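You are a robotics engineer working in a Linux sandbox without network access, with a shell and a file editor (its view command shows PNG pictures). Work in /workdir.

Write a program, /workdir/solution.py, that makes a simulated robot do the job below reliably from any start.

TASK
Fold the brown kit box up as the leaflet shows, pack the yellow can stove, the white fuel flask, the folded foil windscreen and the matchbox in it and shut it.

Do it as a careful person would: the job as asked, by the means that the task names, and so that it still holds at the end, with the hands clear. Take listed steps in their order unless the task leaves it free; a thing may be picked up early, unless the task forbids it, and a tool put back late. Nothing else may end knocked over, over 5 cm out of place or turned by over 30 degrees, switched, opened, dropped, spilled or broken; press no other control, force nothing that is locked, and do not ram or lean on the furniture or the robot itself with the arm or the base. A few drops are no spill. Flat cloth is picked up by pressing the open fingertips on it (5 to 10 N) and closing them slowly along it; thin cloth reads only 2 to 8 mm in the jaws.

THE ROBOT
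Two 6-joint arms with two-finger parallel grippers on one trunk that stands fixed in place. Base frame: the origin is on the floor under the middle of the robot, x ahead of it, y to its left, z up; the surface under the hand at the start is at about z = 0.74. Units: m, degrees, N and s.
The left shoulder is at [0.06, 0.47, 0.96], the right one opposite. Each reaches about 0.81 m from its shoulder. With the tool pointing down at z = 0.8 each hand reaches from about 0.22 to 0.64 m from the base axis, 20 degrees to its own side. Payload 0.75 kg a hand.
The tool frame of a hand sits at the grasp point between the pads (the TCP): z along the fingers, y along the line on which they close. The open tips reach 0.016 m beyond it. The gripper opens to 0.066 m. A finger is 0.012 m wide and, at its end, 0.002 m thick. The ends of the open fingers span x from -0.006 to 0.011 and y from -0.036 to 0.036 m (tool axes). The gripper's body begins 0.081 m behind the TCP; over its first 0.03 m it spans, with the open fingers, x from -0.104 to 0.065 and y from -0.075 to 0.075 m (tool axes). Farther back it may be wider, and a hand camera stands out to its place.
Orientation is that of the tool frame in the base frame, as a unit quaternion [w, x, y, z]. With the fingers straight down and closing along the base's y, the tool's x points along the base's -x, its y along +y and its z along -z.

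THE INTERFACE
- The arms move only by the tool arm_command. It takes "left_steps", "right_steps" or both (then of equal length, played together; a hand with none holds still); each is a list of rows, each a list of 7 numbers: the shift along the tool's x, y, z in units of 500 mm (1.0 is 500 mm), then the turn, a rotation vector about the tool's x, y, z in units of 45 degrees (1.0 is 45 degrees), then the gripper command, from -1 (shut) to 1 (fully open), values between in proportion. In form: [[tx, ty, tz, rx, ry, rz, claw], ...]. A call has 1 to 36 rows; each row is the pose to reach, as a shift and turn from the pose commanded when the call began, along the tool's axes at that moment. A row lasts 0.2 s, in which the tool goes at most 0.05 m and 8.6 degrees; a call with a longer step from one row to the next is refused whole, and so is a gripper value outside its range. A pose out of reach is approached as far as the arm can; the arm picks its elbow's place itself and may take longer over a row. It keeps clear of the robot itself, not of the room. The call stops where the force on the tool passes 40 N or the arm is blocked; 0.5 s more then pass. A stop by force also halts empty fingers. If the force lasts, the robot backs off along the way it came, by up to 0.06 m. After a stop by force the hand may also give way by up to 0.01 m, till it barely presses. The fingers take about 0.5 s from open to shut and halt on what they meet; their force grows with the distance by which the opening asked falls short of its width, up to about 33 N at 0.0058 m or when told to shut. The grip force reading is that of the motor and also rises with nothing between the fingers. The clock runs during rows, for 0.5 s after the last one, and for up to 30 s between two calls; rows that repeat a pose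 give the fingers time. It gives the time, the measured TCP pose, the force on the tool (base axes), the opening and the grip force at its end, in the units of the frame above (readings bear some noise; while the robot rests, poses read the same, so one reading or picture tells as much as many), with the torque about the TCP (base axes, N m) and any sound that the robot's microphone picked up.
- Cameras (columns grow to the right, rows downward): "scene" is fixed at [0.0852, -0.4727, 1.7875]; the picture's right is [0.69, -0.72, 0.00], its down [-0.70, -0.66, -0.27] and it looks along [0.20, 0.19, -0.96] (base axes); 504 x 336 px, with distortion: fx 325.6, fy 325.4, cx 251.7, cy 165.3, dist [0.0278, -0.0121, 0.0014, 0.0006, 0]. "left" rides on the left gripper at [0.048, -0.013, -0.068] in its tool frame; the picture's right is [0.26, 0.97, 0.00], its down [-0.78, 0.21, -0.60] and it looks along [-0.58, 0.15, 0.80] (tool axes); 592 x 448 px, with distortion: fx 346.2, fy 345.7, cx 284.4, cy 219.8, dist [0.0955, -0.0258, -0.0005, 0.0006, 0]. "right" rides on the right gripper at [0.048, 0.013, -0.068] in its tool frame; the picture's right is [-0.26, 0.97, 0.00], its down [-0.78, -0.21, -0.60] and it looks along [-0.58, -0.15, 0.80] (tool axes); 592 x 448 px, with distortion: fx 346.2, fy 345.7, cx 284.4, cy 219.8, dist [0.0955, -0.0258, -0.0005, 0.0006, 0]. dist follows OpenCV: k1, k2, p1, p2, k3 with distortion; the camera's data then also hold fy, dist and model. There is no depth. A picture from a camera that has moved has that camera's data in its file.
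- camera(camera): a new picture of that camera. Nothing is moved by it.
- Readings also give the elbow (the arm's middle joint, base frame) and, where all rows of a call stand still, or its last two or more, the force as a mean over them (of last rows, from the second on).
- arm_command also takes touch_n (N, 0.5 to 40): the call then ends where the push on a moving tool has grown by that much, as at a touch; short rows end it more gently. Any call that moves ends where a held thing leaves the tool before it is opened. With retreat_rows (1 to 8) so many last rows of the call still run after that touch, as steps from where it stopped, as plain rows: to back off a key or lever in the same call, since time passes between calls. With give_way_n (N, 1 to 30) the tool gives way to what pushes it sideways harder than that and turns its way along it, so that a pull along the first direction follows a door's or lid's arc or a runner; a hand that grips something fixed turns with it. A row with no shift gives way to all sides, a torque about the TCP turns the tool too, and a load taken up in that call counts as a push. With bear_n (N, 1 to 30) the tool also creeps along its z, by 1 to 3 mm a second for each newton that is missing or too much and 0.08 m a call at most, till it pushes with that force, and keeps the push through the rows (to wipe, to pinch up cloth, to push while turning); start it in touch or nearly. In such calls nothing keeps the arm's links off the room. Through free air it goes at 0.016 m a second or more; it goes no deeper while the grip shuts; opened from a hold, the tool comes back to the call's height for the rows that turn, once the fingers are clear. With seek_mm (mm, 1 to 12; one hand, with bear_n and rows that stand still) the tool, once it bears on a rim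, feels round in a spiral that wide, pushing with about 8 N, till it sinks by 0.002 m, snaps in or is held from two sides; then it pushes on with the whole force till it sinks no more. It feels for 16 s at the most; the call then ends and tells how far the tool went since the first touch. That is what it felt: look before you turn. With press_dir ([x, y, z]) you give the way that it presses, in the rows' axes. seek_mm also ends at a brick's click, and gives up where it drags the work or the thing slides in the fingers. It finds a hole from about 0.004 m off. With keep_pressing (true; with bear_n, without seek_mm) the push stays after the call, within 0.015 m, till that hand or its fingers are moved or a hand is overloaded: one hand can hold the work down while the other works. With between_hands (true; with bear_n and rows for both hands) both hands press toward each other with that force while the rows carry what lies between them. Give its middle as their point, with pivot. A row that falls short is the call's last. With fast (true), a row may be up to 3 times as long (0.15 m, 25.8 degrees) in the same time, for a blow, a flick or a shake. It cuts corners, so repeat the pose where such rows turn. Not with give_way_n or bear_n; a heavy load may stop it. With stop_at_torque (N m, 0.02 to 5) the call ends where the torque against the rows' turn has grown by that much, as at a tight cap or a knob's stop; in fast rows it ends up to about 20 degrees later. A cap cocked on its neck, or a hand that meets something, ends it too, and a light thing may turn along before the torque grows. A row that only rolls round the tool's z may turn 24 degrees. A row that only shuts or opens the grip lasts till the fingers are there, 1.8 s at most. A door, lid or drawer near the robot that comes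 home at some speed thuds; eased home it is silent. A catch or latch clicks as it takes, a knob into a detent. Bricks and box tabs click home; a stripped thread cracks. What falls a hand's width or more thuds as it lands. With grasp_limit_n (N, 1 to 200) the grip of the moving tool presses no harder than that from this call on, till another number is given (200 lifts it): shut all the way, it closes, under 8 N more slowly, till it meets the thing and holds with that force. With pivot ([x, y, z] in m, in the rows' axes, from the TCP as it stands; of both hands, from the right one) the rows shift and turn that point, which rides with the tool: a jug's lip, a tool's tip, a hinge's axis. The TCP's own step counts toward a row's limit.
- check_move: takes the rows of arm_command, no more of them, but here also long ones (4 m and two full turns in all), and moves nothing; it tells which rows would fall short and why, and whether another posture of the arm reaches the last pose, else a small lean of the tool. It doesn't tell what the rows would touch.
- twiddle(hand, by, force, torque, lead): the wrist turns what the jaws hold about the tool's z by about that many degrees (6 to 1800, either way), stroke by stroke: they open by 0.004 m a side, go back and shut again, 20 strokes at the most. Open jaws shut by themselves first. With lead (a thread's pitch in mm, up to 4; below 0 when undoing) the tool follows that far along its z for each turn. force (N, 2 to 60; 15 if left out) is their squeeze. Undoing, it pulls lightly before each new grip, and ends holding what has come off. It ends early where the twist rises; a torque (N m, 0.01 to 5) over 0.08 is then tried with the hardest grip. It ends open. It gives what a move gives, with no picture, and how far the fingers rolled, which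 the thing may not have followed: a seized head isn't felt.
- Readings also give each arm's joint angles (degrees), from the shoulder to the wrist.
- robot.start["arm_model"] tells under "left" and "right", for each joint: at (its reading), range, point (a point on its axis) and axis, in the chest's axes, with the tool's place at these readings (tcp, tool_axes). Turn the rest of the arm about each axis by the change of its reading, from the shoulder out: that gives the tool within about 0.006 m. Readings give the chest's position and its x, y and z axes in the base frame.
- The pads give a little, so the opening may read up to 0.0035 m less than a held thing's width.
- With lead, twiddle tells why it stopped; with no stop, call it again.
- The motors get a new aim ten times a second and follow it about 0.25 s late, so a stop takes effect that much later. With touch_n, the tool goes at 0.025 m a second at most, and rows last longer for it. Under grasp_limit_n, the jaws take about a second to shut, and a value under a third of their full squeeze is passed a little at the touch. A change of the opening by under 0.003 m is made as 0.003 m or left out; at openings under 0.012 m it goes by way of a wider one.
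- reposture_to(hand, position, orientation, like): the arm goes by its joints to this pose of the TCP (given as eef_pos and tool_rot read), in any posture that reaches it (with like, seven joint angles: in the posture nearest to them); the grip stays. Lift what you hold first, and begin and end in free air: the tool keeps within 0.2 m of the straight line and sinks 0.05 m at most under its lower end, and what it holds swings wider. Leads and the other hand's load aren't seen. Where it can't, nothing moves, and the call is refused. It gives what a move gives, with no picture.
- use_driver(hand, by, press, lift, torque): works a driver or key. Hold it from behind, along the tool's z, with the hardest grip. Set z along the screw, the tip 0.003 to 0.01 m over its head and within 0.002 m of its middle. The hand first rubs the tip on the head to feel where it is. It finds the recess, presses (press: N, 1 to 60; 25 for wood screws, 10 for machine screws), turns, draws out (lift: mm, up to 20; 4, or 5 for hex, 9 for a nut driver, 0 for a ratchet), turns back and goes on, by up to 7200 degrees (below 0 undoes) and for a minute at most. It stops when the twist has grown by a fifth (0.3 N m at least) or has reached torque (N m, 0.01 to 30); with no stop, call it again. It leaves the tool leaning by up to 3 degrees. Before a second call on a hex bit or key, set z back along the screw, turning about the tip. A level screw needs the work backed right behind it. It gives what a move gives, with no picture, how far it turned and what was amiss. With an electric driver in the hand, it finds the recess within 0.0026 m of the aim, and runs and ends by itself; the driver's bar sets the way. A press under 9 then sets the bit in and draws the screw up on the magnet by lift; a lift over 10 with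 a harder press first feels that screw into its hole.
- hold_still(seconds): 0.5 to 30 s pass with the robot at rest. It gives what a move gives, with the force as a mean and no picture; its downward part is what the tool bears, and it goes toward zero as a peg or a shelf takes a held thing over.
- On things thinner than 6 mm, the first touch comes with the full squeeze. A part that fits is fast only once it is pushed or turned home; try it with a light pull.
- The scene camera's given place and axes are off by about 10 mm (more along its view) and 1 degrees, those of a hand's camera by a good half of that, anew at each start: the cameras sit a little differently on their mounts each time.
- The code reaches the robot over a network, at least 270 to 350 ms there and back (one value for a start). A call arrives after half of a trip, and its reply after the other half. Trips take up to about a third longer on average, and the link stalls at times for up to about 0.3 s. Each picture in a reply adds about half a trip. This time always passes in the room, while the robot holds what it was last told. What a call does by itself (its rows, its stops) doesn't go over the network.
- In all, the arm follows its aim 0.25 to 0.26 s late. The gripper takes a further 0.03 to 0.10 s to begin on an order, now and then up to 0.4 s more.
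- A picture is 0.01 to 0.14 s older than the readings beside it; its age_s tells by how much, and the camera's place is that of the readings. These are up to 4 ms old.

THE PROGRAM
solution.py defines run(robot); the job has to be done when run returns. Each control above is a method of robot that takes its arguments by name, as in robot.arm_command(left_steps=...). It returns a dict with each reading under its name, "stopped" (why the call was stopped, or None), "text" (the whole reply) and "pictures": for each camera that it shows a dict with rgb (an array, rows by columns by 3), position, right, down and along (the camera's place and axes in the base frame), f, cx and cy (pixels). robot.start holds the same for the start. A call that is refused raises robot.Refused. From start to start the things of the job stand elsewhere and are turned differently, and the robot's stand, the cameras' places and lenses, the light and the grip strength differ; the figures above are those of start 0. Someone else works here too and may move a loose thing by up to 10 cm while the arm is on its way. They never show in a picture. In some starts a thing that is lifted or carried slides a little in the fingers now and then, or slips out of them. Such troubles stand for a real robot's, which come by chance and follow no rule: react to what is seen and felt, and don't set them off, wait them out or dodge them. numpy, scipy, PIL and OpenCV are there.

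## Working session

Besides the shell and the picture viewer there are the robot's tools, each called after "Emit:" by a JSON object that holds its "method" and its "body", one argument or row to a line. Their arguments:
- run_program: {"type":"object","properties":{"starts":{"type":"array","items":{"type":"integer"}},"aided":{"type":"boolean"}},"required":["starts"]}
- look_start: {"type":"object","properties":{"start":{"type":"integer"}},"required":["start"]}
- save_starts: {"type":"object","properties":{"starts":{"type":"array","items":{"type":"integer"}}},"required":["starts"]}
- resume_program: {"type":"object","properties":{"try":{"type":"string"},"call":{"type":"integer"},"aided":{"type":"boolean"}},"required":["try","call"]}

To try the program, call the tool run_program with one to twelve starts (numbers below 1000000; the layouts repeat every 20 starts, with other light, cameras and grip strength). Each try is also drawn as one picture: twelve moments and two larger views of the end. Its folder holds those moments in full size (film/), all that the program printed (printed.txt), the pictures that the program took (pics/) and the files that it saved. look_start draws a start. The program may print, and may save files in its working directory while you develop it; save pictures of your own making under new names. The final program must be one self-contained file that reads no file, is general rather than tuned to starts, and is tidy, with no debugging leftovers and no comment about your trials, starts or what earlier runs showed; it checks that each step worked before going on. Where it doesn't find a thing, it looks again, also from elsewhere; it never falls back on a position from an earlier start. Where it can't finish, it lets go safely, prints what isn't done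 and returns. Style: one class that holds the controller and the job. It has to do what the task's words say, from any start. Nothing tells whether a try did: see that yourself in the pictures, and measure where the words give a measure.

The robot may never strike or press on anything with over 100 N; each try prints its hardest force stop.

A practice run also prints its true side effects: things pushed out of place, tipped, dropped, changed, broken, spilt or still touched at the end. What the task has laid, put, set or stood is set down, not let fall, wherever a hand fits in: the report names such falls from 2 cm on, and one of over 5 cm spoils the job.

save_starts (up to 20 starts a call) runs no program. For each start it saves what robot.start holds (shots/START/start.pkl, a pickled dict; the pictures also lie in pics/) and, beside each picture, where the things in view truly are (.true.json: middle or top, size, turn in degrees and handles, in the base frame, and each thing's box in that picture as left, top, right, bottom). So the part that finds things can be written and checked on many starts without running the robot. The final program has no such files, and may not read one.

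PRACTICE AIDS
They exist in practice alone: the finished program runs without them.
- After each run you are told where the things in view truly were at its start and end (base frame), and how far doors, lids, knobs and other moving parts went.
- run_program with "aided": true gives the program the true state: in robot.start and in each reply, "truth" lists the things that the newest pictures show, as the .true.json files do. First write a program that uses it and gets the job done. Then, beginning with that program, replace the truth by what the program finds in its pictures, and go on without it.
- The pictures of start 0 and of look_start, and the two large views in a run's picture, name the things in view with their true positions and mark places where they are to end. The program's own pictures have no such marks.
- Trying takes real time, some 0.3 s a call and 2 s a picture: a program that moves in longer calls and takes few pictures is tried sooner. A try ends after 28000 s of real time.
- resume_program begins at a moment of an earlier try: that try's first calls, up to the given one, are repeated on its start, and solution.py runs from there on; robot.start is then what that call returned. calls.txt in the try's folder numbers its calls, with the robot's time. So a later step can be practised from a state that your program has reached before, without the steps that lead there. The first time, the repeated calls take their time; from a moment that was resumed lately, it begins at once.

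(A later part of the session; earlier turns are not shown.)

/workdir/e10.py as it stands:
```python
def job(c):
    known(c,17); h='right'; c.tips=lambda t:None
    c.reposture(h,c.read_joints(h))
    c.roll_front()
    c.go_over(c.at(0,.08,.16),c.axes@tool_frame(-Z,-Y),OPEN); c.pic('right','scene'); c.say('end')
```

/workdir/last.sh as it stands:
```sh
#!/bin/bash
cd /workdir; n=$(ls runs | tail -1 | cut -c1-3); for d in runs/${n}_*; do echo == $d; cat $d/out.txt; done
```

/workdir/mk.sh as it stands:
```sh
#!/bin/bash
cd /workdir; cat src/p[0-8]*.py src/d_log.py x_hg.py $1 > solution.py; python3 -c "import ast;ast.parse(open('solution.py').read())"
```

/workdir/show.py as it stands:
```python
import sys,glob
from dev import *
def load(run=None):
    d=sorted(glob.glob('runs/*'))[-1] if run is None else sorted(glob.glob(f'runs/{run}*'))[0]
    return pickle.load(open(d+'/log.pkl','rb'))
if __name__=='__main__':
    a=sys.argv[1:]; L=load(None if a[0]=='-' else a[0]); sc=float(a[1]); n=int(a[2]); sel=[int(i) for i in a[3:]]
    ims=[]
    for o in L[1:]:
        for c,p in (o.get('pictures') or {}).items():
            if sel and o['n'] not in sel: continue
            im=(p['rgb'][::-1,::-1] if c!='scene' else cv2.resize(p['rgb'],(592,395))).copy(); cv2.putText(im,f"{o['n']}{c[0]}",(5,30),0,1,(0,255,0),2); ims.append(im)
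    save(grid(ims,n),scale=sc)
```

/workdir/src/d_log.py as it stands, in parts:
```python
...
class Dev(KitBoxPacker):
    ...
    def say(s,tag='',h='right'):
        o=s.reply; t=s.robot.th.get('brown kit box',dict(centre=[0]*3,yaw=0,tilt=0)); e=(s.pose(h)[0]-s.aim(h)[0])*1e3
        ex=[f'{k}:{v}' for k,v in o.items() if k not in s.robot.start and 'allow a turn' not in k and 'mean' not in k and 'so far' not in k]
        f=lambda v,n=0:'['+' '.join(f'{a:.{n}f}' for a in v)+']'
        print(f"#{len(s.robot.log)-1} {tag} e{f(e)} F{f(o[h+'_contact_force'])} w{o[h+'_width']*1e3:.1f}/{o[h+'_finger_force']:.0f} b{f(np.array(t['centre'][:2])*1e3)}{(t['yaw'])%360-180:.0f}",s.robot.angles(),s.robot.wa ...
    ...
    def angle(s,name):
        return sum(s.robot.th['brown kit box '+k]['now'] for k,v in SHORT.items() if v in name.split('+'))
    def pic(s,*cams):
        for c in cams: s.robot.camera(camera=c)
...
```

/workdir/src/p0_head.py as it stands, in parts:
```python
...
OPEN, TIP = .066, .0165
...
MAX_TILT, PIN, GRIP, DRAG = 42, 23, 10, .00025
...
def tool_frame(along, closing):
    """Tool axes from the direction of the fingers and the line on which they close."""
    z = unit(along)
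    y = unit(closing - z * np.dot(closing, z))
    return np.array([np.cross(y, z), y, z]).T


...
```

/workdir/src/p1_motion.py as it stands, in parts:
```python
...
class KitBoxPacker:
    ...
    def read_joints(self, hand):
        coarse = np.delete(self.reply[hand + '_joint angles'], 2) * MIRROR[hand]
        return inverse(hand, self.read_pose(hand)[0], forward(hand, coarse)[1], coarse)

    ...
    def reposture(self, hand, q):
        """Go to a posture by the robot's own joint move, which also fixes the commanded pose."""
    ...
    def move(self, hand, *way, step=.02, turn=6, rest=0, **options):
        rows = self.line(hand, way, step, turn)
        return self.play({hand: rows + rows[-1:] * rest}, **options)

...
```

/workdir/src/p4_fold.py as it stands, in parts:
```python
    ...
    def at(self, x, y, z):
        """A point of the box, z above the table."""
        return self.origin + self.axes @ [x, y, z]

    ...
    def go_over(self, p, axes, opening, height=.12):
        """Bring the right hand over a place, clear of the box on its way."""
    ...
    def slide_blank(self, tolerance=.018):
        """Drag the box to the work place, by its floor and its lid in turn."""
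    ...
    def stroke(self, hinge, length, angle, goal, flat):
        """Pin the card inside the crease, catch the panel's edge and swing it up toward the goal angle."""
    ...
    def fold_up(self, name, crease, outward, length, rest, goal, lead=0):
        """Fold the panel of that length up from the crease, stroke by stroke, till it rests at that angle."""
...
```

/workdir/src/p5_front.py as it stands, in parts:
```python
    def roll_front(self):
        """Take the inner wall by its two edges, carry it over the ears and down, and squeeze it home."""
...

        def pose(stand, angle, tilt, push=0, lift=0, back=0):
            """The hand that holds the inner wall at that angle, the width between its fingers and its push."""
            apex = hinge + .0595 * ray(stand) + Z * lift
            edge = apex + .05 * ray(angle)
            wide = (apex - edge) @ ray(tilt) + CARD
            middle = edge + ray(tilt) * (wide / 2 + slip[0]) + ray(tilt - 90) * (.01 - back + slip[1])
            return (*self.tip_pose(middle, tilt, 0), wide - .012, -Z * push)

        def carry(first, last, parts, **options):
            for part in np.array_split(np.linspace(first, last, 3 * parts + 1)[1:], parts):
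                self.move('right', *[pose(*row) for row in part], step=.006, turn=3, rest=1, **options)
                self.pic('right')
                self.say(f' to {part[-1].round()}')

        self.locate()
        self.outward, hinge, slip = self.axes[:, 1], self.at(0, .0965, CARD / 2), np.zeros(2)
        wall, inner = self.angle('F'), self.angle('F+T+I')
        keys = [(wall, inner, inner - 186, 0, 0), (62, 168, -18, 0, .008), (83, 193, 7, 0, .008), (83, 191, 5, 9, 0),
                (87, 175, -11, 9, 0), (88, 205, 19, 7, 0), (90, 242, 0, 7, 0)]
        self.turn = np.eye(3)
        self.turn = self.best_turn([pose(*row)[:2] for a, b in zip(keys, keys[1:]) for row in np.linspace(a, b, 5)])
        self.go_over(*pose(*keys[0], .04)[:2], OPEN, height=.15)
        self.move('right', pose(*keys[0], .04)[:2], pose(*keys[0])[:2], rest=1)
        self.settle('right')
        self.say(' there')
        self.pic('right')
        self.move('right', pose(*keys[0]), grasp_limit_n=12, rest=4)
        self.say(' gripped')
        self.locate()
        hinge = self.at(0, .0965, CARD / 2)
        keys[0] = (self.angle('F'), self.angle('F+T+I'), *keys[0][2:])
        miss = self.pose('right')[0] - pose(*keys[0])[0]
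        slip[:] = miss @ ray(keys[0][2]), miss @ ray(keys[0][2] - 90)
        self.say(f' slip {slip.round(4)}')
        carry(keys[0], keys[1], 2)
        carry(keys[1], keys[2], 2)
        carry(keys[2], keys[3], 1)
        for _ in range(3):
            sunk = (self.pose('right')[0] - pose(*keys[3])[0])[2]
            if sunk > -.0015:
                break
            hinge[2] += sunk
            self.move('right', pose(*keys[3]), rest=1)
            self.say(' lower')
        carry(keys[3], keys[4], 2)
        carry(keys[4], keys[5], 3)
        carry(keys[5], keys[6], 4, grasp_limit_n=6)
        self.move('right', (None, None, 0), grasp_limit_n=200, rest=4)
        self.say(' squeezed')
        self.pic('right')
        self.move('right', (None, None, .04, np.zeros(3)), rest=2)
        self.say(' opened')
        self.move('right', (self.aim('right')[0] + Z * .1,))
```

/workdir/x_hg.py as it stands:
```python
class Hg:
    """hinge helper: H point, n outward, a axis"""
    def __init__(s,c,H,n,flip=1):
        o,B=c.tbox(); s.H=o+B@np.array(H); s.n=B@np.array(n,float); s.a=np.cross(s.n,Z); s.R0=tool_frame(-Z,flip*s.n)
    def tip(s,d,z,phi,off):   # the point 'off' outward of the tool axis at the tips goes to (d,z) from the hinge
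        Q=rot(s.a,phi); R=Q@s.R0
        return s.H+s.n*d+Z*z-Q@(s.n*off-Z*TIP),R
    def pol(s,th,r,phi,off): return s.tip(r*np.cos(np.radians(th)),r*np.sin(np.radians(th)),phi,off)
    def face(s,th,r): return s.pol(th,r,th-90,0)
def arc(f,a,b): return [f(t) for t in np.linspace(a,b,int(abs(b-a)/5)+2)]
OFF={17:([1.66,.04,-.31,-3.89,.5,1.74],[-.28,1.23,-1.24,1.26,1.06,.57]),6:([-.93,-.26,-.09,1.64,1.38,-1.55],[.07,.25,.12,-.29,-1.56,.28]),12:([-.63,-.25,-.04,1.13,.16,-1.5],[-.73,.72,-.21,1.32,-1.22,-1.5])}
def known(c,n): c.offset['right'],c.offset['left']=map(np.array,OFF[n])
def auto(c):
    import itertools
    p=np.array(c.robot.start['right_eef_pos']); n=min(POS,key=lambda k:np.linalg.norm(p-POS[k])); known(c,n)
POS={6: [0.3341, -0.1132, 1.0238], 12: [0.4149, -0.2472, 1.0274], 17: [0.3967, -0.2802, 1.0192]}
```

```bash
cd /workdir; ./last.sh
```

```text
== runs/046_start17
#9  there e[-1 0 -3] F[0 1 -5] w65.8/0 b[423 -415]-1 F=46 I=92 SR=82 SL=81 eLB=81  
#11  gripped e[-0 1 -1] F[-1 0 0] w49.5/10 b[424 -418]-1 F=36 I=102 eRB=81  
#13  slip [-0.0066 -0.0004] e[-0 1 -1] F[-1 0 0] w49.5/10 b[424 -418]-1 eLF=79  
#15  to [ 49. 152. -33.   0.   0.] e[-2 2 -3] F[8 6 -4] w49.0/10 b[423 -421]-1 F=43 I=107  
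#17  to [ 62. 168. -18.   0.   0.] e[-2 1 -1] F[8 5 -5] w49.0/10 b[423 -425]-1 F=53 I=108 eLF=83 B=2  
#19  to [ 72. 180.  -6.   0.   0.] e[-0 2 -0] F[8 4 -4] w49.0/10 b[424 -424]-1 F=66 eLF=102  
#21  to [ 83. 193.   7.   0.   0.] e[-1 1 -0] F[8 3 -4] w49.0/10 b[424 -424]-1 F=79 SR=88 SL=88 eLF=120  
#23  to [ 83. 191.   5.   9.   0.] e[-2 1 -3] F[-8 -2 8] w48.8/10 b[423 -428]-1 F=78 T=2 eLF=88  
#24  lower e[-1 2 -1] F[-6 -1 10] w48.5/10 b[424 -428]-1 I=111 SR=90  
#26  to [ 85. 183.  -3.   9.   0.] e[-4 -0 -5] F[-6 -4 2] w48.3/10 b[421 -442]-1 F=67 I=114 SR=89  
#28  to [ 87. 175. -11.   9.   0.] e[-4 0 -6] F[-6 -4 2] w48.3/10 b[420 -449]-1 F=58 eLF=86  
#30  to [ 87. 185.  -1.   8.   0.] e[-6 -1 -6] F[7 2 -3] w48.3/10 b[419 -447]-1 F=65 I=116 SL=90 eLF=95  
#32  to [ 88. 195.   9.   8.   0.] e[-6 0 -5] F[5 1 -1] w47.6/10 b[420 -447]-1 eLF=92  
#34  to [ 88. 205.  19.   7.   0.] e[-5 1 -4] F[-2 1 5] w45.5/11 b[421 -448]0 eLF=88  
#36  to [ 88. 214.  14.   7.   0.] e[0 0 0] F[0 -0 -0] w39.1/0 b[422 -465]-1 F=47 I=93 SL=88 eLF=85  stopped in r stopped in row 4 (right hand):the held thing left the tool; the commanded pose is now the measured one
#38  to [ 89. 224.  10.   7.   0.] e[1 0 2] F[-9 -3 9] w32.9/3 b[423 -469]-1 F=40 eLF=84  
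#40  to [ 90. 233.   5.   7.   0.] e[3 1 7] F[-10 -3 19] w32.4/7 b[423 -469]-1 F=35 eLF=82  
#42  to [ 90. 242.   0.   7.   0.] e[3 2 8] F[-11 -2 22] w33.6/8 b[423 -469]-1 F=27 T=4 eLF=80  
#43  squeezed e[3 2 8] F[-9 -3 21] w33.4/32 b[424 -469]-1   
#45  opened e[3 3 5] F[-5 -2 5] w40.7/1 b[424 -468]-1 F=20  
#51 end e[0 0 0] F[0 1 4] w66.0/0 b[423 -468]-1 F=33 SR=87 SL=86 eRF=81  
```

```bash
cd /workdir; cat > t4.py <<'EOF'
from show import *
from scipy.optimize import least_squares
from scipy.spatial.transform import Rotation as R
import collections
D=collections.defaultdict(list)
for r in ('039','040','041','042','044','046'):
    for o in load(r):
        T={t['name'][14:]:t for t in o.get('truth') or [] if t['name'].startswith('brown')}
        if '' not in T or T['']['tilt']>0 or abs(T['']['centre'][2]-.7415)>.0006: continue
        b=T['']; M=R.from_euler('z',180-b['yaw'],degrees=True).as_matrix()
        for k,t in T.items():
            if k: D[k].append((M@(np.array(t['centre'])-[*b['centre'][:2],.74])*1e3,t.get('now',0),{a:c.get('now') for a,c in T.items()}))
print({k:len(v) for k,v in D.items()})
print(np.mean([d[0] for d in D['inside top']],0)); print([t for t in o['truth'] if 'wall' in t['name'] or 'ear' in t['name']][:4])
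def ray(a): return np.array([np.cos(np.radians(a)),np.sin(np.radians(a))])
for k,ax,sg in(('front wall',1,1),('left side',0,1),('right side',0,-1)):
    P=np.array([[d[0][ax]*sg,d[0][2]] for d in D[k]]); A=np.array([d[1] for d in D[k]])
    f=lambda x:(x[:2]+x[2]*ray(A).T+x[3]*ray(A+90).T-P).ravel()
    s=least_squares(f,[96,1.5,26,0]); print(k,s.x.round(2),s.fun.std().round(2))
    if k=='front wall': F=s.x
d=[d for d in D['wall top'] if d[2].get('front wall') is not None]
P=np.array([e[0][1:] for e in d]); a=np.array([e[2]['front wall'] for e in d]); t=np.array([e[1] for e in d])
s=least_squares(lambda x:(F[:2]+x[0]*ray(a).T+x[1]*ray(a+90).T-P).ravel(),[56,0]); print('T',s.x.round(2),s.fun.std())
d=[d for d in D['inner wall'] if d[2].get('front wall') is not None and d[2].get('wall top') is not None]
P=np.array([e[0][1:] for e in d]); a=np.array([e[2]['front wall'] for e in d]); t=np.array([e[2]['wall top'] for e in d]); i=np.array([e[1] for e in d])
s=least_squares(lambda x:(F[:2]+(x[0]-6.5)*ray(a).T+6.5*ray(a+t).T+x[1]*ray(a+90).T+x[2]*ray(a+t+i).T+x[3]*ray(a+t+i+90).T-P).ravel(),[59,0,26,0]); print('I',s.x.round(2),s.fun.std())
for k,sd in(('left front ear','left side'),('right back ear','right side')):
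    d=[d for d in D[k] if d[2].get(sd) is not None]
    for lo,hi in((-1,1),(79,82),(86,91),(100,150)):
        e=[x for x in d if lo<x[1]<hi and (x[2][sd]>80 or lo<0 and x[2][sd]<1)]
        if e: print(k,np.mean([x[0] for x in e],0).round(1),np.mean([x[1] for x in e]).round(1),np.mean([x[2][sd] for x in e]).round(1))
EOF
python3 t4.py
```

```text
Traceback (most recent call last):
  File "/workdir/t4.py", line 12, in <module>
    if k: D[k].append((M@(np.array(t['centre'])-[*b['centre'][:2],.74])*1e3,t.get('now',0),{a:c.get('now') for a,c in T.items()}))
                                   ~^^^^^^^^^^
KeyError: 'centre'
```

```bash
cd /workdir; sed -i "s/if k: D\[k\]/if k and 'centre' in t: D[k]/; s/^print(np.mean.*/print([t for t in o['truth'] if 'inside' in t['name'] or 'ear' in t['name'] or t['name']=='brown kit box'][:3])/" t4.py; python3 t4.py
```

```text
{'right side': 1177, 'back wall': 1101, 'right back ear': 791, 'front wall': 1171, 'right front ear': 1060, 'wall top': 1145, 'left side': 1221, 'inner wall': 981, 'left back ear': 1195, 'lid': 346, 'right lid wing': 210, 'left lid wing': 161, 'lid flap': 47, 'left front ear': 1102}
[{'name': 'brown kit box', 'centre': [0.423, -0.468, 0.742], 'size': [0.193, 0.193, 0.003], 'yaw': 179.0, 'tilt': 0, 'foot_top_z': [0.74, 0.743]}, {'name': 'brown kit box inside', 'top': [0.423, -0.47, 0.743], 'size': [0.166, 0.156], 'yaw': 179.0}, {'name': 'brown kit box right front ear', 'centre': [0.356, -0.369, 0.77], 'handles': [[0.378, -0.365, 0.767]], 'moves': 'turns', 'axis': [0.06, 0.0, -1.0], 'pivot': [0.327, -0.373, 0.769], 'now': 80.6, 'shut_open': [90.0, 0.0]}]
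front wall [9.695e+01 1.830e+00 2.627e+01 1.000e-02] 0.38
left side [9.664e+01 1.710e+00 2.656e+01 3.000e-02] 0.34
right side [96.69  1.79 26.44  0.13] 0.34
T [56.17  0.09] 0.3310713197255925
I [5.954e+01 4.000e-02 2.601e+01 6.000e-02] 0.359680188426734
left front ear [118.4 122.4   5. ] -0.0 14.6
left front ear [70.2 98.6 30.2] 79.3 85.1
left front ear [69.2 93.9 29.7] 88.0 86.3
right back ear [-119.3 -122.8    4.7] 0.0 11.1
right back ear [-68.9 -97.4  29.8] 81.5 87.0
right back ear [-78.4 -75.1  31. ] 130.4 80.1
```

```bash
cd /workdir; grep -E " S[RL]=" runs/042_start17/out.txt | sed -e 's/e\[[^]]*\]//; s/F\[[^]]*\]//' | cut -c1-120 | tail -32; python3 - <<'EOF'
s=open('src/p5_front.py').read()
a=s.index("        keys = ["); b=s.index("        self.turn = np.eye(3)")
s=s[:a]+"""        keys = [(wall, inner, inner - 183, 0, 0), (62, inner + 30, inner - 153, 0, .006), (84, inner + 55, inner - 128, 0, .006),
                (89, 210, 24, 2, .002), (90, 242, 0, 7, 0)]
"""+s[b:]
a=s.index("        carry(keys[0], keys[1], 2)"); b=s.index("        self.move('right', (None, None, 0), grasp_limit_n=200")
s=s[:a]+"""        carry(keys[0], keys[1], 2)
        carry(keys[1], keys[2], 2)
        carry(keys[2], keys[3], 3)
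        carry(keys[3], keys[4], 4, grasp_limit_n=6)
"""+s[b:]
open('src/p5_front.py','w').write(s)
EOF
cat > e11.py <<'EOF'
def job(c):
    known(c,17); h='right'; c.tips=lambda t:None
    c.reposture(h,c.read_joints(h))
    c.slide_blank(.02); c.outward=c.axes@Y
    c.stroke(c.at(0,.156,0),.05,c.angle('T+I'),148,False)
    c.fold_up('F',(0,.0965),Y,.0595,44,90,lead=2)
    c.go_over(c.at(0,.08,.16),c.axes@tool_frame(-Z,-Y),OPEN); c.pic('right','scene'); c.say('ready')
    c.roll_front()
    c.go_over(c.at(0,.08,.16),c.axes@tool_frame(-Z,-Y),OPEN); c.pic('right','scene'); c.say('end')
EOF
./mk.sh e11.py
```

```text
#111  to 113 tilt 42 w 51   w44.9/0 b[395 -381]2 SL=114 
#112  to 132 tilt 42 w 34   w28.1/0 b[395 -381]2 SL=135 
#114  to 160 tilt 42 w 20   w18.4/8 b[393 -381]2 SL=141 eLF=-9 eLB=-10 
#117  released   w66.0/0 b[390 -381]3 SL=88 
#218  to 0 tilt 0 w 58   w56.8/9 b[428 -380]-2 SR=2 
#219  to 15 tilt 13 w 58   w56.1/10 b[428 -380]-2 SR=16 
#220  to 30 tilt 27 w 57   w55.4/9 b[428 -380]-2 SR=30 
#221  to 45 tilt 40 w 56   w49.9/8 b[428 -380]-2 SR=41 
#224  released   w64.6/0 b[429 -381]-2 SR=20 
#235  to 39 tilt 15 w 62   w61.2/9 b[432 -381]-2 SR=38 
#236  to 58 tilt 30 w 59   w56.8/8 b[432 -381]-2 SR=57 
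#237  to 73 tilt 42 w 56   w51.3/8 b[432 -381]-2 SR=68 
#240  released   w65.5/0 b[438 -382]-2 SR=36 
#252  to 55 tilt 14 w 56   w48.5/2 b[439 -382]-2 SR=70 
#253  to 74 tilt 28 w 51   w44.6/0 b[439 -382]-2 SR=86 
#254  to 94 tilt 31 w 39   w34.0/0 b[439 -382]-2 SR=101 
#255  to 113 tilt 42 w 30   w25.1/0 b[439 -382]-2 SR=119 
#256  to 127 tilt 42 w 18   w13.1/4 b[439 -382]-2 SR=134 
#257  to 142 tilt 42 w 13   w11.0/8 b[439 -382]-2 SR=137 eRF=-2 eRB=-2 
#260  released   w65.5/0 b[443 -383]-2 SR=82 
#278  to 101 tilt 36 w 58   w54.5/0 b[422 -386]1 SR=105 
#279  to 121 tilt 42 w 44   w38.4/0 b[421 -386]1 SR=122 
#280  to 140 tilt 42 w 30   w25.5/3 b[421 -386]1 SR=139 eRF=-8 
#281  to 160 tilt 42 w 20   w19.3/10 b[422 -386]1 SR=145 eRF=-19 
#284  released   w65.5/0 b[426 -387]1 SR=88 eRF=-13 
#295  ear folded   w2.1/20 b[439 -404]9 SL=86 eLF=134 
#328  ear folded   w2.1/20 b[423 -399]1 SR=86 eRF=135 eRB=82 
#463  to 42 tilt 27 w 63   w60.5/9 b[423 -408]-1 F=38 SR=85 
#464  to 57 tilt 41 w 62   w56.1/10 b[423 -408]-1 F=50 SR=84 SL=83 eRF=82 eLF=82 
#478  to 43 tilt 13 w 58   w52.2/1 b[423 -415]-1 F=54 SR=82 SL=82 eRF=82 eLF=81 
#505  to 102 tilt 37 w 44   w39.3/1 b[422 -400]-1 F=100 T=6 I=76 SR=76 SL=74 eLF=139 
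#508  released   w66.0/0 b[423 -401]-1 F=58 SR=72 SL=72 eLF=83 
```

Emit:
{"method": "resume_program", "body": {
  "try": "042_start17",
  "call": 405,
  "aided": true
}}

```text
start 17: the program crashed; ended at 1273 s after 232 calls; force stops 0; side effects: none; picture: runs/047_start17/film.png
truly, at the start (base frame, m): brown kit box middle [0.409, -0.329, 0.741], turned -179.0 degrees; yellow can stove middle [0.402, -0.044, 0.772], turned 110.0 degrees; brown kit box inside top [0.409, -0.331, 0.743], turned -179.0 degrees; white fuel flask middle [0.473, 0.025, 0.761], turned 110.0 degrees; folded foil windscreen middle [0.553, 0.054, 0.758], turned 110.0 degrees; matchbox middle [0.373, 0.036, 0.757], turned -160.0 degrees; brown kit box front wall middle [0.407, -0.206, 0.741], turned to -0.0 degrees (shut 90.0, open 0.0); brown kit box wall top middle [0.406, -0.176, 0.741], turned to -0.0 degrees (shut 90.0, open 0.0); brown kit box right side middle [0.286, -0.331, 0.741], turned to 0.0 degrees (shut 90.0, open 0.0); brown kit box inner wall middle [0.405, -0.146, 0.741], turned to -0.0 degrees (shut 90.0, open 0.0); brown kit box right front ear middle [0.284, -0.209, 0.741], turned to -0.0 degrees (shut 90.0, open 0.0); brown kit box left side middle [0.532, -0.326, 0.741], turned to 0.0 degrees (shut 90.0, open 0.0); brown kit box left front ear middle [0.53, -0.204, 0.741], turned to -0.0 degrees (shut 90.0, open 0.0); brown kit box back wall middle [0.412, -0.452, 0.741], turned to -0.0 degrees (shut 90.0, open 0.0); brown kit box right back ear middle [0.289, -0.454, 0.741], turned to 0.0 degrees (shut 90.0, open 0.0); brown kit box left back ear middle [0.535, -0.449, 0.741], turned to 0.0 degrees (shut 90.0, open 0.0)
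truly, at the end (base frame, m): brown kit box middle [0.419, -0.403, 0.742], turned 179.0 degrees; yellow can stove middle [0.402, -0.044, 0.772], turned 110.0 degrees; brown kit box inside top [0.418, -0.405, 0.743], turned 179.0 degrees; white fuel flask middle [0.473, 0.025, 0.761], turned 110.0 degrees; folded foil windscreen middle [0.553, 0.054, 0.758], turned 110.0 degrees; matchbox middle [0.373, 0.036, 0.757], turned -160.0 degrees; brown kit box inner wall middle [0.421, -0.223, 0.751], turned to 23.6 degrees (shut 90.0, open 0.0); brown kit box front wall middle [0.42, -0.28, 0.742], turned to 0.2 degrees (shut 90.0, open 0.0); brown kit box left front ear middle [0.49, -0.305, 0.77], turned to 78.9 degrees (shut 90.0, open 0.0); brown kit box wall top middle [0.421, -0.25, 0.742], turned to -1.5 degrees (shut 90.0, open 0.0); brown kit box right front ear middle [0.351, -0.303, 0.77], turned to 79.0 degrees (shut 90.0, open 0.0); brown kit box left side middle [0.517, -0.405, 0.768], turned to 85.4 degrees (shut 90.0, open 0.0); brown kit box right side middle [0.32, -0.402, 0.768], turned to 86.7 degrees (shut 90.0, open 0.0); brown kit box left back ear middle [0.487, -0.502, 0.77], turned to 81.2 degrees (shut 90.0, open 0.0); brown kit box back wall middle [0.417, -0.526, 0.741], turned to 0.0 degrees (shut 90.0, open 0.0); box leaflet middle [0.719, -0.344, 0.873], turned -87.0 degrees
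truly, parts that move: brown kit box front wall turns from 90 (shut) to 0 (open) degrees: -0 at the start, -1.9 to 0.4 on the way, 0.2 at the end; brown kit box wall top turns from 90 (shut) to 0 (open) degrees: -0 at the start, -5 to 13.7 on the way, -1.5 at the end; brown kit box right side turns from 90 (shut) to 0 (open) degrees: 0 at the start, 0 to 148.5 on the way, 86.7 at the end; brown kit box inner wall turns from 90 (shut) to 0 (open) degrees: -0 at the start, -0.1 to 139.5 on the way, 23.6 at the end; brown kit box right front ear turns from 90 (shut) to 0 (open) degrees: -0 at the start, -28.9 to 135 on the way, 79 at the end; brown kit box left side turns from 90 (shut) to 0 (open) degrees: 0 at the start, 0 to 147.7 on the way, 85.4 at the end; brown kit box left front ear turns from 90 (shut) to 0 (open) degrees: -0 at the start, -27.2 to 134.2 on the way, 78.9 at the end; brown kit box back wall turns from 90 (shut) to 0 (open) degrees: -0 at the start, -0.6 to 0.4 on the way, 0 at the end
Traceback (most recent call last):
  File "solution.py", line 530, in run
    try: job(c)
         ~~~^^^
  File "solution.py", line 553, in job
    c.fold_up('F',(0,.0965),Y,.0595,44,90,lead=2)
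    ~~~~~~~~~^^^^^^^^^^^^^^^^^^^^^^^^^^^^^^^^^^^^
  File "solution.py", line 417, in fold_up
    raise Trouble(f'the {name} does not stay up')
<run_path>.Trouble: the F does not stay up
```

```bash
cd /workdir; ./last.sh | sed -e 's/stopped in row.*the held/held/' | cut -c1-130
```

```text
== runs/047_start17
#12 slid e[5 -12 1] F[-5 -9 14] w0.0/0 b[421 -392]-1 I=74 SL=86 eRF=79 eLF=79 eRB=82 eLB=82  
#25  to 95 tilt 30 w 58 e[-3 1 -2] F[-3 2 23] w53.4/0 b[422 -399]-1 T=3 I=90 SR=87  
#26  to 114 tilt 42 w 47 e[-3 1 -2] F[2 4 18] w41.4/0 b[422 -398]-1 T=5 I=108  
#27  to 134 tilt 42 w 32 e[-2 2 -1] F[-1 4 17] w27.8/0 b[422 -398]-1 T=7 I=124  
#28  to 148 tilt 42 w 25 e[-3 4 -1] F[1 5 16] w20.0/0 b[421 -399]-1 T=3 I=140  
#31  released e[0 -1 -5] F[2 -1 -5] w66.0/0 b[423 -403]-1 I=79  
#43  to 17 tilt 14 w 63 e[-3 -3 -2] F[3 1 18] w54.7/0 b[421 -452]-1 I=17  
#44  to 31 tilt 28 w 63 e[-3 -7 -3] F[-5 -1 34] w53.6/0 b[421 -452]-1 I=25  
#45  to 46 tilt 42 w 62 e[-2 -9 -3] F[-5 -5 30] w53.4/0 b[421 -452]-1   
#48  released e[1 -1 -4] F[1 -1 -5] w64.9/0 b[422 -453]-1   
#58 slid e[5 -13 1] F[-4 -8 14] w0.0/1 b[424 -400]-1   
#70  to 22 tilt 19 w 62 e[-2 -3 -2] F[2 2 19] w54.3/0 b[424 -405]-1 T=-2  
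#71  to 41 tilt 37 w 62 e[-2 -7 -3] F[-3 -1 34] w52.7/0 b[424 -405]-1   
#74  released e[-0 -1 -5] F[1 -1 -5] w66.0/0 b[424 -407]-1   
#85  to 17 tilt 14 w 64 e[-2 -4 -2] F[2 2 18] w55.7/0 b[423 -413]-1   
#86  to 31 tilt 27 w 63 e[-2 -7 -3] F[-3 -1 32] w54.5/0 b[423 -413]-1   
#87  to 46 tilt 41 w 63 e[-1 -10 -3] F[-4 -3 29] w54.1/0 b[423 -413]-1   
#90  released e[-0 -0 -3] F[-0 -0 -5] w65.8/0 b[423 -414]-1   
#98 slid e[5 -12 0] F[-3 -8 14] w0.0/23 b[421 -398]0   
#111  to 17 tilt 14 w 62 e[-2 -3 -2] F[3 4 18] w53.8/0 b[421 -403]0   
#112  to 31 tilt 28 w 62 e[-2 -6 -3] F[-2 -1 33] w52.9/0 b[421 -403]0   
#113  to 46 tilt 42 w 62 e[-1 -8 -4] F[-2 -3 31] w52.4/0 b[421 -403]0   
#116  released e[1 -0 -4] F[1 -1 -5] w63.7/0 b[421 -404]0   
#127  to 22 tilt 19 w 61 e[-2 -4 -2] F[3 2 14] w53.4/0 b[421 -410]-1   
#128  to 41 tilt 38 w 61 e[-2 -7 -4] F[-3 -1 34] w51.5/0 b[421 -410]-1   
#131  released e[0 1 -4] F[-0 1 -5] w64.6/0 b[420 -413]0   
#143  to 17 tilt 14 w 64 e[-2 -4 -2] F[4 2 18] w54.3/0 b[421 -420]0   
#144  to 31 tilt 27 w 63 e[-2 -6 -3] F[-1 -0 30] w53.1/0 b[421 -420]0   
#145  to 46 tilt 41 w 63 e[-1 -8 -4] F[-2 -2 30] w52.7/0 b[421 -420]0   
#148  released e[-0 -0 -4] F[-0 -0 -5] w64.6/0 b[420 -422]0   
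#156 slid e[6 -13 0] F[-5 -9 16] w0.0/6 b[423 -398]0   
#168  to 17 tilt 14 w 63 e[-3 -3 -2] F[2 2 18] w55.9/0 b[422 -406]0   
#169  to 31 tilt 28 w 62 e[-2 -6 -3] F[-2 -2 32] w54.7/0 b[422 -406]0   
#170  to 46 tilt 42 w 62 e[-1 -9 -3] F[-4 -3 28] w54.3/0 b[422 -406]0   
#173  released e[0 -1 -4] F[0 -0 -5] w64.9/0 b[421 -408]0   
#184  to 17 tilt 14 w 64 e[-2 -5 -1] F[-0 1 15] w55.2/0 b[421 -413]0   
#185  to 31 tilt 27 w 63 e[-2 -7 -3] F[-2 -2 32] w54.1/0 b[421 -413]0   
#186  to 46 tilt 41 w 63 e[-1 -10 -3] F[-6 -4 31] w53.6/0 b[421 -413]0   
#189  released e[1 -1 -4] F[0 -1 -5] w65.1/0 b[421 -413]0   
#200  to 17 tilt 14 w 64 e[-2 -4 -1] F[2 0 18] w55.4/0 b[422 -419]0   
#201  to 31 tilt 27 w 63 e[-2 -7 -3] F[-4 -2 32] w54.5/0 b[422 -419]0   
#202  to 46 tilt 41 w 63 e[-1 -10 -3] F[-4 -4 28] w54.1/0 b[422 -419]0   
#205  released e[-0 -1 -5] F[1 0 -6] w63.9/0 b[422 -419]0   
#215 slid e[-2 -10 0] F[5 -7 6] w0.0/23 b[419 -395]-1   
#227  to 17 tilt 14 w 64 e[-2 -3 -2] F[4 2 17] w56.1/0 b[419 -401]-1   
#228  to 31 tilt 27 w 63 e[-2 -5 -2] F[-4 -0 29] w55.0/0 b[419 -401]-1   
#229  to 46 tilt 41 w 63 e[-1 -8 -3] F[-2 -2 30] w54.5/0 b[419 -401]-1   
#232  released e[0 -0 -5] F[1 -0 -6] w65.1/0 b[419 -403]-1   
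```

```bash
cd /workdir
python3 - <<'EOF'
s=open('src/p5_front.py').read()
s=s.replace("""        carry(keys[2], keys[3], 3)
""","""        for _ in range(3):
            self.reply = self.robot.hold_still(seconds=4)
            self.pic('right')
            self.say(' wait')
        carry(keys[2], keys[3], 3)
""")
open('src/p5_front.py','w').write(s)
EOF
./mk.sh e10.py
```

```text
(no output)
```

Emit:
{"method": "resume_program", "body": {
  "try": "042_start17",
  "call": 483,
  "aided": true
}}

```text
start 17: the program ran to its end; ended at 1045 s after 50 calls; force stops 0; side effects: none; picture: runs/048_start17/film.png
truly, at the start (base frame, m): brown kit box middle [0.409, -0.329, 0.741], turned -179.0 degrees; yellow can stove middle [0.402, -0.044, 0.772], turned 110.0 degrees; brown kit box inside top [0.409, -0.331, 0.743], turned -179.0 degrees; white fuel flask middle [0.473, 0.025, 0.761], turned 110.0 degrees; folded foil windscreen middle [0.553, 0.054, 0.758], turned 110.0 degrees; matchbox middle [0.373, 0.036, 0.757], turned -160.0 degrees; brown kit box front wall middle [0.407, -0.206, 0.741], turned to -0.0 degrees (shut 90.0, open 0.0); brown kit box wall top middle [0.406, -0.176, 0.741], turned to -0.0 degrees (shut 90.0, open 0.0); brown kit box right side middle [0.286, -0.331, 0.741], turned to 0.0 degrees (shut 90.0, open 0.0); brown kit box inner wall middle [0.405, -0.146, 0.741], turned to -0.0 degrees (shut 90.0, open 0.0); brown kit box right front ear middle [0.284, -0.209, 0.741], turned to -0.0 degrees (shut 90.0, open 0.0); brown kit box left side middle [0.532, -0.326, 0.741], turned to 0.0 degrees (shut 90.0, open 0.0); brown kit box left front ear middle [0.53, -0.204, 0.741], turned to -0.0 degrees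 (shut 90.0, open 0.0); brown kit box back wall middle [0.412, -0.452, 0.741], turned to -0.0 degrees (shut 90.0, open 0.0); brown kit box right back ear middle [0.289, -0.454, 0.741], turned to 0.0 degrees (shut 90.0, open 0.0); brown kit box left back ear middle [0.535, -0.449, 0.741], turned to 0.0 degrees (shut 90.0, open 0.0)
truly, at the end (base frame, m): brown kit box middle [0.428, -0.452, 0.742], turned 179.0 degrees; yellow can stove middle [0.402, -0.044, 0.772], turned 110.0 degrees; brown kit box inside top [0.428, -0.454, 0.743], turned 179.0 degrees; white fuel flask middle [0.473, 0.025, 0.761], turned 110.0 degrees; folded foil windscreen middle [0.553, 0.054, 0.758], turned 110.0 degrees; matchbox middle [0.373, 0.036, 0.757], turned -160.0 degrees; brown kit box inner wall middle [0.43, -0.328, 0.808], turned to 75.1 degrees (shut 90.0, open 0.0); brown kit box wall top middle [0.43, -0.317, 0.783], turned to -1.1 degrees (shut 90.0, open 0.0); brown kit box front wall middle [0.43, -0.337, 0.761], turned to 47.5 degrees (shut 90.0, open 0.0); brown kit box right front ear middle [0.361, -0.355, 0.769], turned to 85.1 degrees (shut 90.0, open 0.0); brown kit box right side middle [0.33, -0.45, 0.768], turned to 87.9 degrees (shut 90.0, open 0.0); brown kit box left side middle [0.526, -0.454, 0.768], turned to 86.8 degrees (shut 90.0, open 0.0); brown kit box left back ear middle [0.495, -0.551, 0.77], turned to 81.1 degrees (shut 90.0, open 0.0); brown kit box back wall middle [0.425, -0.575, 0.742], turned to -0.0 degrees (shut 90.0, open 0.0); box leaflet middle [0.719, -0.344, 0.873], turned -87.0 degrees; kit goods board middle [0.468, 0.023, 0.75], turned 110.0 degrees
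truly, parts that move: brown kit box front wall turns from 90 (shut) to 0 (open) degrees: -0 at the start, -0 to 47.5 on the way, 47.5 at the end; brown kit box wall top turns from 90 (shut) to 0 (open) degrees: -0 at the start, -2.5 to 2.5 on the way, -1.1 at the end; brown kit box right side turns from 90 (shut) to 0 (open) degrees: 0 at the start, 0 to 91.3 on the way, 87.9 at the end; brown kit box inner wall turns from 90 (shut) to 0 (open) degrees: -0 at the start, -0 to 115.6 on the way, 75.1 at the end; brown kit box right front ear turns from 90 (shut) to 0 (open) degrees: -0 at the start, -0 to 85.1 on the way, 85.1 at the end; brown kit box left side turns from 90 (shut) to 0 (open) degrees: 0 at the start, 0 to 92 on the way, 86.8 at the end; brown kit box left front ear turns from 90 (shut) to 0 (open) degrees: -0 at the start, -0 to 125.3 on the way, 84.1 at the end; brown kit box back wall turns from 90 (shut) to 0 (open) degrees: -0 at the start, -0 to 2.6 on the way, -0 at the end
```

```bash
cd /workdir; ./last.sh | sed -e 's/stopped in row.*the held/held/' | cut -c1-130
```

```text
== runs/048_start17
#9  there e[-2 -2 -2] F[9 6 -5] w65.8/0 b[423 -415]-1 F=46 I=92 SR=82 SL=81 eLB=81  
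#11  gripped e[-3 -2 -2] F[6 4 0] w49.2/10 b[423 -419]-1 F=37 I=101 eRB=81  
#13  slip [-0.0058  0.0011] e[-3 -2 -2] F[6 4 0] w49.2/10 b[423 -419]-1 eLF=79 F~38 z5 
#15  to [ 50. 153. -29.   0.   0.] e[-1 -0 -3] F[5 4 -5] w49.0/10 b[424 -423]-1 I=106 F~47 z7 
#17  to [ 62. 169. -14.   0.   0.] e[-1 -0 -2] F[8 5 -4] w48.8/10 b[424 -425]-2 T=2 I=107 eLF=86 B=2 F~59 z11 
#19  to [ 73. 181.  -2.   0.   0.] e[-0 0 -1] F[8 3 -3] w48.8/10 b[425 -425]-2 SL=83 eLF=105 F~72 z9 
#21  to [ 84. 194.  11.   0.   0.] e[-0 -0 -0] F[8 2 -3] w48.8/10 b[425 -424]-1 SR=89 SL=89 eLF=123 F~85 z7 
#23  wait e[-1 -0 0] F[6 2 -3] w48.8/10 b[425 -425]-1  F~84 z9 
#25  wait e[-1 -0 0] F[6 2 -2] w48.8/10 b[425 -425]-1 eLF=122 F~84 z9 
#27  wait e[-1 0 0] F[4 1 -2] w48.8/10 b[425 -425]-1  F~84 z9 
#29  to [ 86. 199.  15.   1.   0.] e[-0 0 -1] F[2 1 3] w48.5/10 b[425 -425]-1 SR=91 SL=92 eLF=125 F~85 z5 
#31  to [ 87. 205.  20.   1.   0.] e[-2 0 -1] F[0 1 4] w48.1/10 b[425 -428]-1 SR=90 F~84 z3 
#33  to [ 89. 210.  24.   2.   0.] e[-2 1 -0] F[-0 1 6] w47.1/10 b[425 -429]0  F~85 z-1 
#35  to [ 89. 218.  18.   3.   0.] e[1 4 3] F[-6 -0 9] w47.1/6 b[427 -433]-1 I=116 SL=89 eLF=88 F~75 z-1 
#37  to [ 90. 226.  12.   4.   0.] e[0 0 -1] F[-3 -1 5] w44.6/5 b[426 -439]-1 I=114 F~70 z-1 
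#39  to [ 90. 234.   6.   6.   0.] e[0 0 0] F[0 0 2] w31.1/4 b[425 -454]-1 I=87 SR=88 SL=87 eLF=86 F~60 z-1 stopped in r held thin
#41  to [ 90. 242.   0.   7.   0.] e[2 1 3] F[-8 -3 10] w23.0/4 b[427 -449]-1 I=69 F~62 z-1 
#42  squeezed e[3 0 3] F[-8 -3 11] w19.3/33 b[428 -448]-1 T=-2 I=63 F~64 z1 
#44  opened e[3 2 1] F[-1 -0 -0] w40.5/0 b[428 -449]-1 I=75 eLF=85 F~50 z1 
#50 end e[0 0 0] F[1 0 3] w66.0/0 b[428 -452]-1 F=48 eRF=85  
```

```bash
cd /workdir; python3 - <<'EOF'
s=open('src/p5_front.py').read()
a=s.index("        for _ in range(3):\n            self.reply = self.robot.hold"); b=s.index("        carry(keys[2], keys[3], 3)")
s=s[:a]+"""        low = np.mean(keys[1:3], 0)
        carry(keys[2], low, 2)
        carry(low, keys[2], 2)
"""+s[b:]
open('src/p5_front.py','w').write(s)
EOF
./mk.sh e10.py
```

```text
(no output)
```

Emit:
{"method": "resume_program", "body": {
  "try": "042_start17",
  "call": 483,
  "aided": true
}}

```text
start 17: the program ran to its end; ended at 1036 s after 52 calls; force stops 0; side effects: none; picture: runs/049_start17/film.png
truly, at the start (base frame, m): brown kit box middle [0.409, -0.329, 0.741], turned -179.0 degrees; yellow can stove middle [0.402, -0.044, 0.772], turned 110.0 degrees; brown kit box inside top [0.409, -0.331, 0.743], turned -179.0 degrees; white fuel flask middle [0.473, 0.025, 0.761], turned 110.0 degrees; folded foil windscreen middle [0.553, 0.054, 0.758], turned 110.0 degrees; matchbox middle [0.373, 0.036, 0.757], turned -160.0 degrees; brown kit box front wall middle [0.407, -0.206, 0.741], turned to -0.0 degrees (shut 90.0, open 0.0); brown kit box wall top middle [0.406, -0.176, 0.741], turned to -0.0 degrees (shut 90.0, open 0.0); brown kit box right side middle [0.286, -0.331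, 0.741], turned to 0.0 degrees (shut 90.0, open 0.0); brown kit box inner wall middle [0.405, -0.146, 0.741], turned to -0.0 degrees (shut 90.0, open 0.0); brown kit box right front ear middle [0.284, -0.209, 0.741], turned to -0.0 degrees (shut 90.0, open 0.0); brown kit box left side middle [0.532, -0.326, 0.741], turned to 0.0 degrees (shut 90.0, open 0.0); brown kit box left front ear middle [0.53, -0.204, 0.741], turned to -0.0 degrees (shut 90.0, open 0.0); brown kit box back wall middle [0.412, -0.452, 0.741], turned to -0.0 degrees (shut 90.0, open 0.0); brown kit box right back ear middle [0.289, -0.454, 0.741], turned to 0.0 degrees (shut 90.0, open 0.0); brown kit box left back ear middle [0.535, -0.449, 0.741], turned to 0.0 degrees (shut 90.0, open 0.0)
truly, at the end (base frame, m): brown kit box middle [0.43, -0.448, 0.742], turned 179.0 degrees; yellow can stove middle [0.402, -0.044, 0.772], turned 110.0 degrees; white fuel flask middle [0.473, 0.025, 0.761], turned 110.0 degrees; folded foil windscreen middle [0.553, 0.054, 0.758], turned 110.0 degrees; matchbox middle [0.373, 0.036, 0.757], turned -160.0 degrees; brown kit box inner wall middle [0.433, -0.32, 0.809], turned to 65.9 degrees (shut 90.0, open 0.0); brown kit box front wall middle [0.433, -0.333, 0.761], turned to 45.8 degrees (shut 90.0, open 0.0); brown kit box right front ear middle [0.363, -0.35, 0.77], turned to 83.3 degrees (shut 90.0, open 0.0); brown kit box right side middle [0.332, -0.446, 0.768], turned to 86.2 degrees (shut 90.0, open 0.0); brown kit box left side middle [0.529, -0.45, 0.768], turned to 84.9 degrees (shut 90.0, open 0.0); brown kit box left back ear middle [0.498, -0.547, 0.771], turned to 81.1 degrees (shut 90.0, open 0.0); brown kit box back wall middle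 [0.427, -0.571, 0.742], turned to -0.0 degrees (shut 90.0, open 0.0); box leaflet middle [0.719, -0.344, 0.873], turned -87.0 degrees; kit goods board middle [0.468, 0.023, 0.75], turned 110.0 degrees; brown kit box lid middle [0.425, -0.689, 0.741], turned to 0.0 degrees (shut 90.0, open 0.0); brown kit box right lid wing middle [0.312, -0.69, 0.742], turned to 0.2 degrees (shut 90.0, open 0.0)
truly, parts that move: brown kit box front wall turns from 90 (shut) to 0 (open) degrees: -0 at the start, -0 to 45.8 on the way, 45.8 at the end; brown kit box wall top turns from 90 (shut) to 0 (open) degrees: -0 at the start, -0.7 to 2.8 on the way, 0.4 at the end; brown kit box right side turns from 90 (shut) to 0 (open) degrees: 0 at the start, 0 to 90.5 on the way, 86.2 at the end; brown kit box inner wall turns from 90 (shut) to 0 (open) degrees: -0 at the start, -0 to 115.6 on the way, 65.9 at the end; brown kit box right front ear turns from 90 (shut) to 0 (open) degrees: -0 at the start, -0 to 83.3 on the way, 83.3 at the end; brown kit box left side turns from 90 (shut) to 0 (open) degrees: 0 at the start, 0 to 92 on the way, 84.9 at the end; brown kit box left front ear turns from 90 (shut) to 0 (open) degrees: -0 at the start, -0 to 124 on the way, 81.9 at the end; brown kit box back wall turns from 90 (shut) to 0 (open) degrees: -0 at the start, -0 to 2.2 on the way, -0 at the end
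```

```bash
cd /workdir; ./last.sh | sed -e 's/stopped in row.*the held/held/' | cut -c1-130
```

```text
== runs/049_start17
#9  there e[0 0 -1] F[-1 -2 -2] w65.8/0 b[423 -415]-1 F=46 I=92 SR=82 SL=81 eLB=81  
#11  gripped e[1 2 -0] F[-3 -3 -0] w50.6/10 b[423 -415]-2 F=41 I=96 eRB=81  
#13  slip [-0.0027  0.0002] e[1 2 -0] F[-3 -3 -0] w50.6/10 b[423 -415]-2 eLF=79 F~41 z1 
#15  to [ 52. 153. -29.   0.   0.] e[-2 0 -4] F[7 6 0] w49.9/10 b[423 -420]-1 I=106 F~45 z5 
#17  to [ 62. 169. -14.   0.   0.] e[-2 0 -3] F[6 4 -3] w49.7/10 b[423 -421]-1 I=110 eLF=87 B=2 F~56 z7 
#19  to [ 73. 181.  -2.   0.   0.] e[-1 0 -2] F[8 4 -4] w49.7/10 b[423 -420]-2 SL=83 eLF=106 F~70 z5 
#21  to [ 84. 194.  11.   0.   0.] e[-2 0 -1] F[4 2 -2] w49.7/10 b[423 -419]-1 SR=90 SL=90 eLF=124 F~82 z5 
#23  to [ 78. 188.   5.   0.   0.] e[0 0 -0] F[-7 -2 2] w49.5/10 b[424 -427]-2 T=3 I=115 SL=89 eLF=88 F~69 z9 
#25  to [ 73. 181.  -2.   0.   0.] e[0 -0 0] F[-6 -4 2] w49.5/10 b[424 -427]-2  F~63 z11 
#27  to [ 78. 188.   5.   0.   0.] e[-1 1 -1] F[6 3 -4] w49.5/9 b[424 -426]-1 eLF=95 F~68 z9 
#29  to [ 84. 194.  11.   0.   0.] e[-1 1 -2] F[8 3 -3] w49.5/10 b[423 -426]-1 SL=91 eLF=103 F~75 z7 
#31  to [ 86. 199.  15.   1.   0.] e[-1 1 -1] F[1 1 4] w49.0/10 b[423 -426]-1 eLF=106 F~76 z5 
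#33  to [ 87. 205.  20.   1.   0.] e[-2 1 -3] F[2 1 4] w48.5/10 b[423 -429]-1  F~75 z1 
#35  to [ 89. 210.  24.   2.   0.] e[-3 2 -1] F[0 2 6] w47.6/10 b[423 -429]-1  F~76 z1 
#37  to [ 89. 218.  18.   3.   0.] e[-0 1 0] F[-7 -2 7] w46.9/4 b[423 -432]-1 SL=89 eLF=88 F~72 z1 
#39  to [ 90. 226.  12.   4.   0.] e[0 0 0] F[0 1 -1] w38.6/0 b[422 -455]-1 I=93 SR=88 SL=88 eLF=85 F~46 z1 stopped in r held thin
#41  to [ 90. 234.   6.   6.   0.] e[3 0 5] F[-7 -1 9] w31.3/6 b[425 -456]-2  F~45 z1 
#43  to [ 90. 242.   0.   7.   0.] e[3 1 8] F[-10 -3 19] w31.3/6 b[425 -456]-2 eLF=83 F~39 z1 
#44  squeezed e[10 -8 12] F[-5 -7 24] w9.2/33 b[431 -445]-2 I=38 SR=86 SL=85 eLF=87 F~74 z1 
#46  opened e[5 0 2] F[-3 -2 1] w40.3/0 b[430 -446]-1 I=66 eLF=83 F~48 z1 
#52 end e[0 0 0] F[-0 0 2] w66.0/0 b[430 -448]-1 F=46 eRF=83  
```

```bash
cd /workdir
python3 - <<'EOF'
s=open('src/p5_front.py').read()
s=s.replace("def pose(stand, angle, tilt, push=0, lift=0, back=0):","def pose(stand, angle, tilt, push=0, lift=0, drag=0, back=0):")
s=s.replace("+ Z * lift\n","+ Z * lift - self.outward * drag\n")
a=s.index("        keys = ["); b=s.index("        self.turn = np.eye(3)")
s=s[:a]+"""        keys = [(wall, inner, inner - 183, 0, 0, 0), (62, 168, -15, 0, .006, 0), (85, 196, 13, 0, .006, 0), (85, 196, 13, 9, -.002, 0),
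                (90, 176, -7, 9, -.002, .025), (90, 210, 27, 9, -.002, .04), (90, 242, 0, 9, -.002, .055)]
"""+s[b:]
a=s.index("        low = np.mean"); b=s.index("        self.move('right', (None, None, 0), grasp_limit_n=200")
s=s[:a]+"""        carry(keys[2], keys[3], 1)
        carry(keys[3], keys[4], 3)
        carry(keys[4], keys[5], 3)
        carry(keys[5], keys[6], 4, grasp_limit_n=7)
"""+s[b:]
open('src/p5_front.py','w').write(s)
EOF
./mk.sh e10.py
```

```text
(no output)
```

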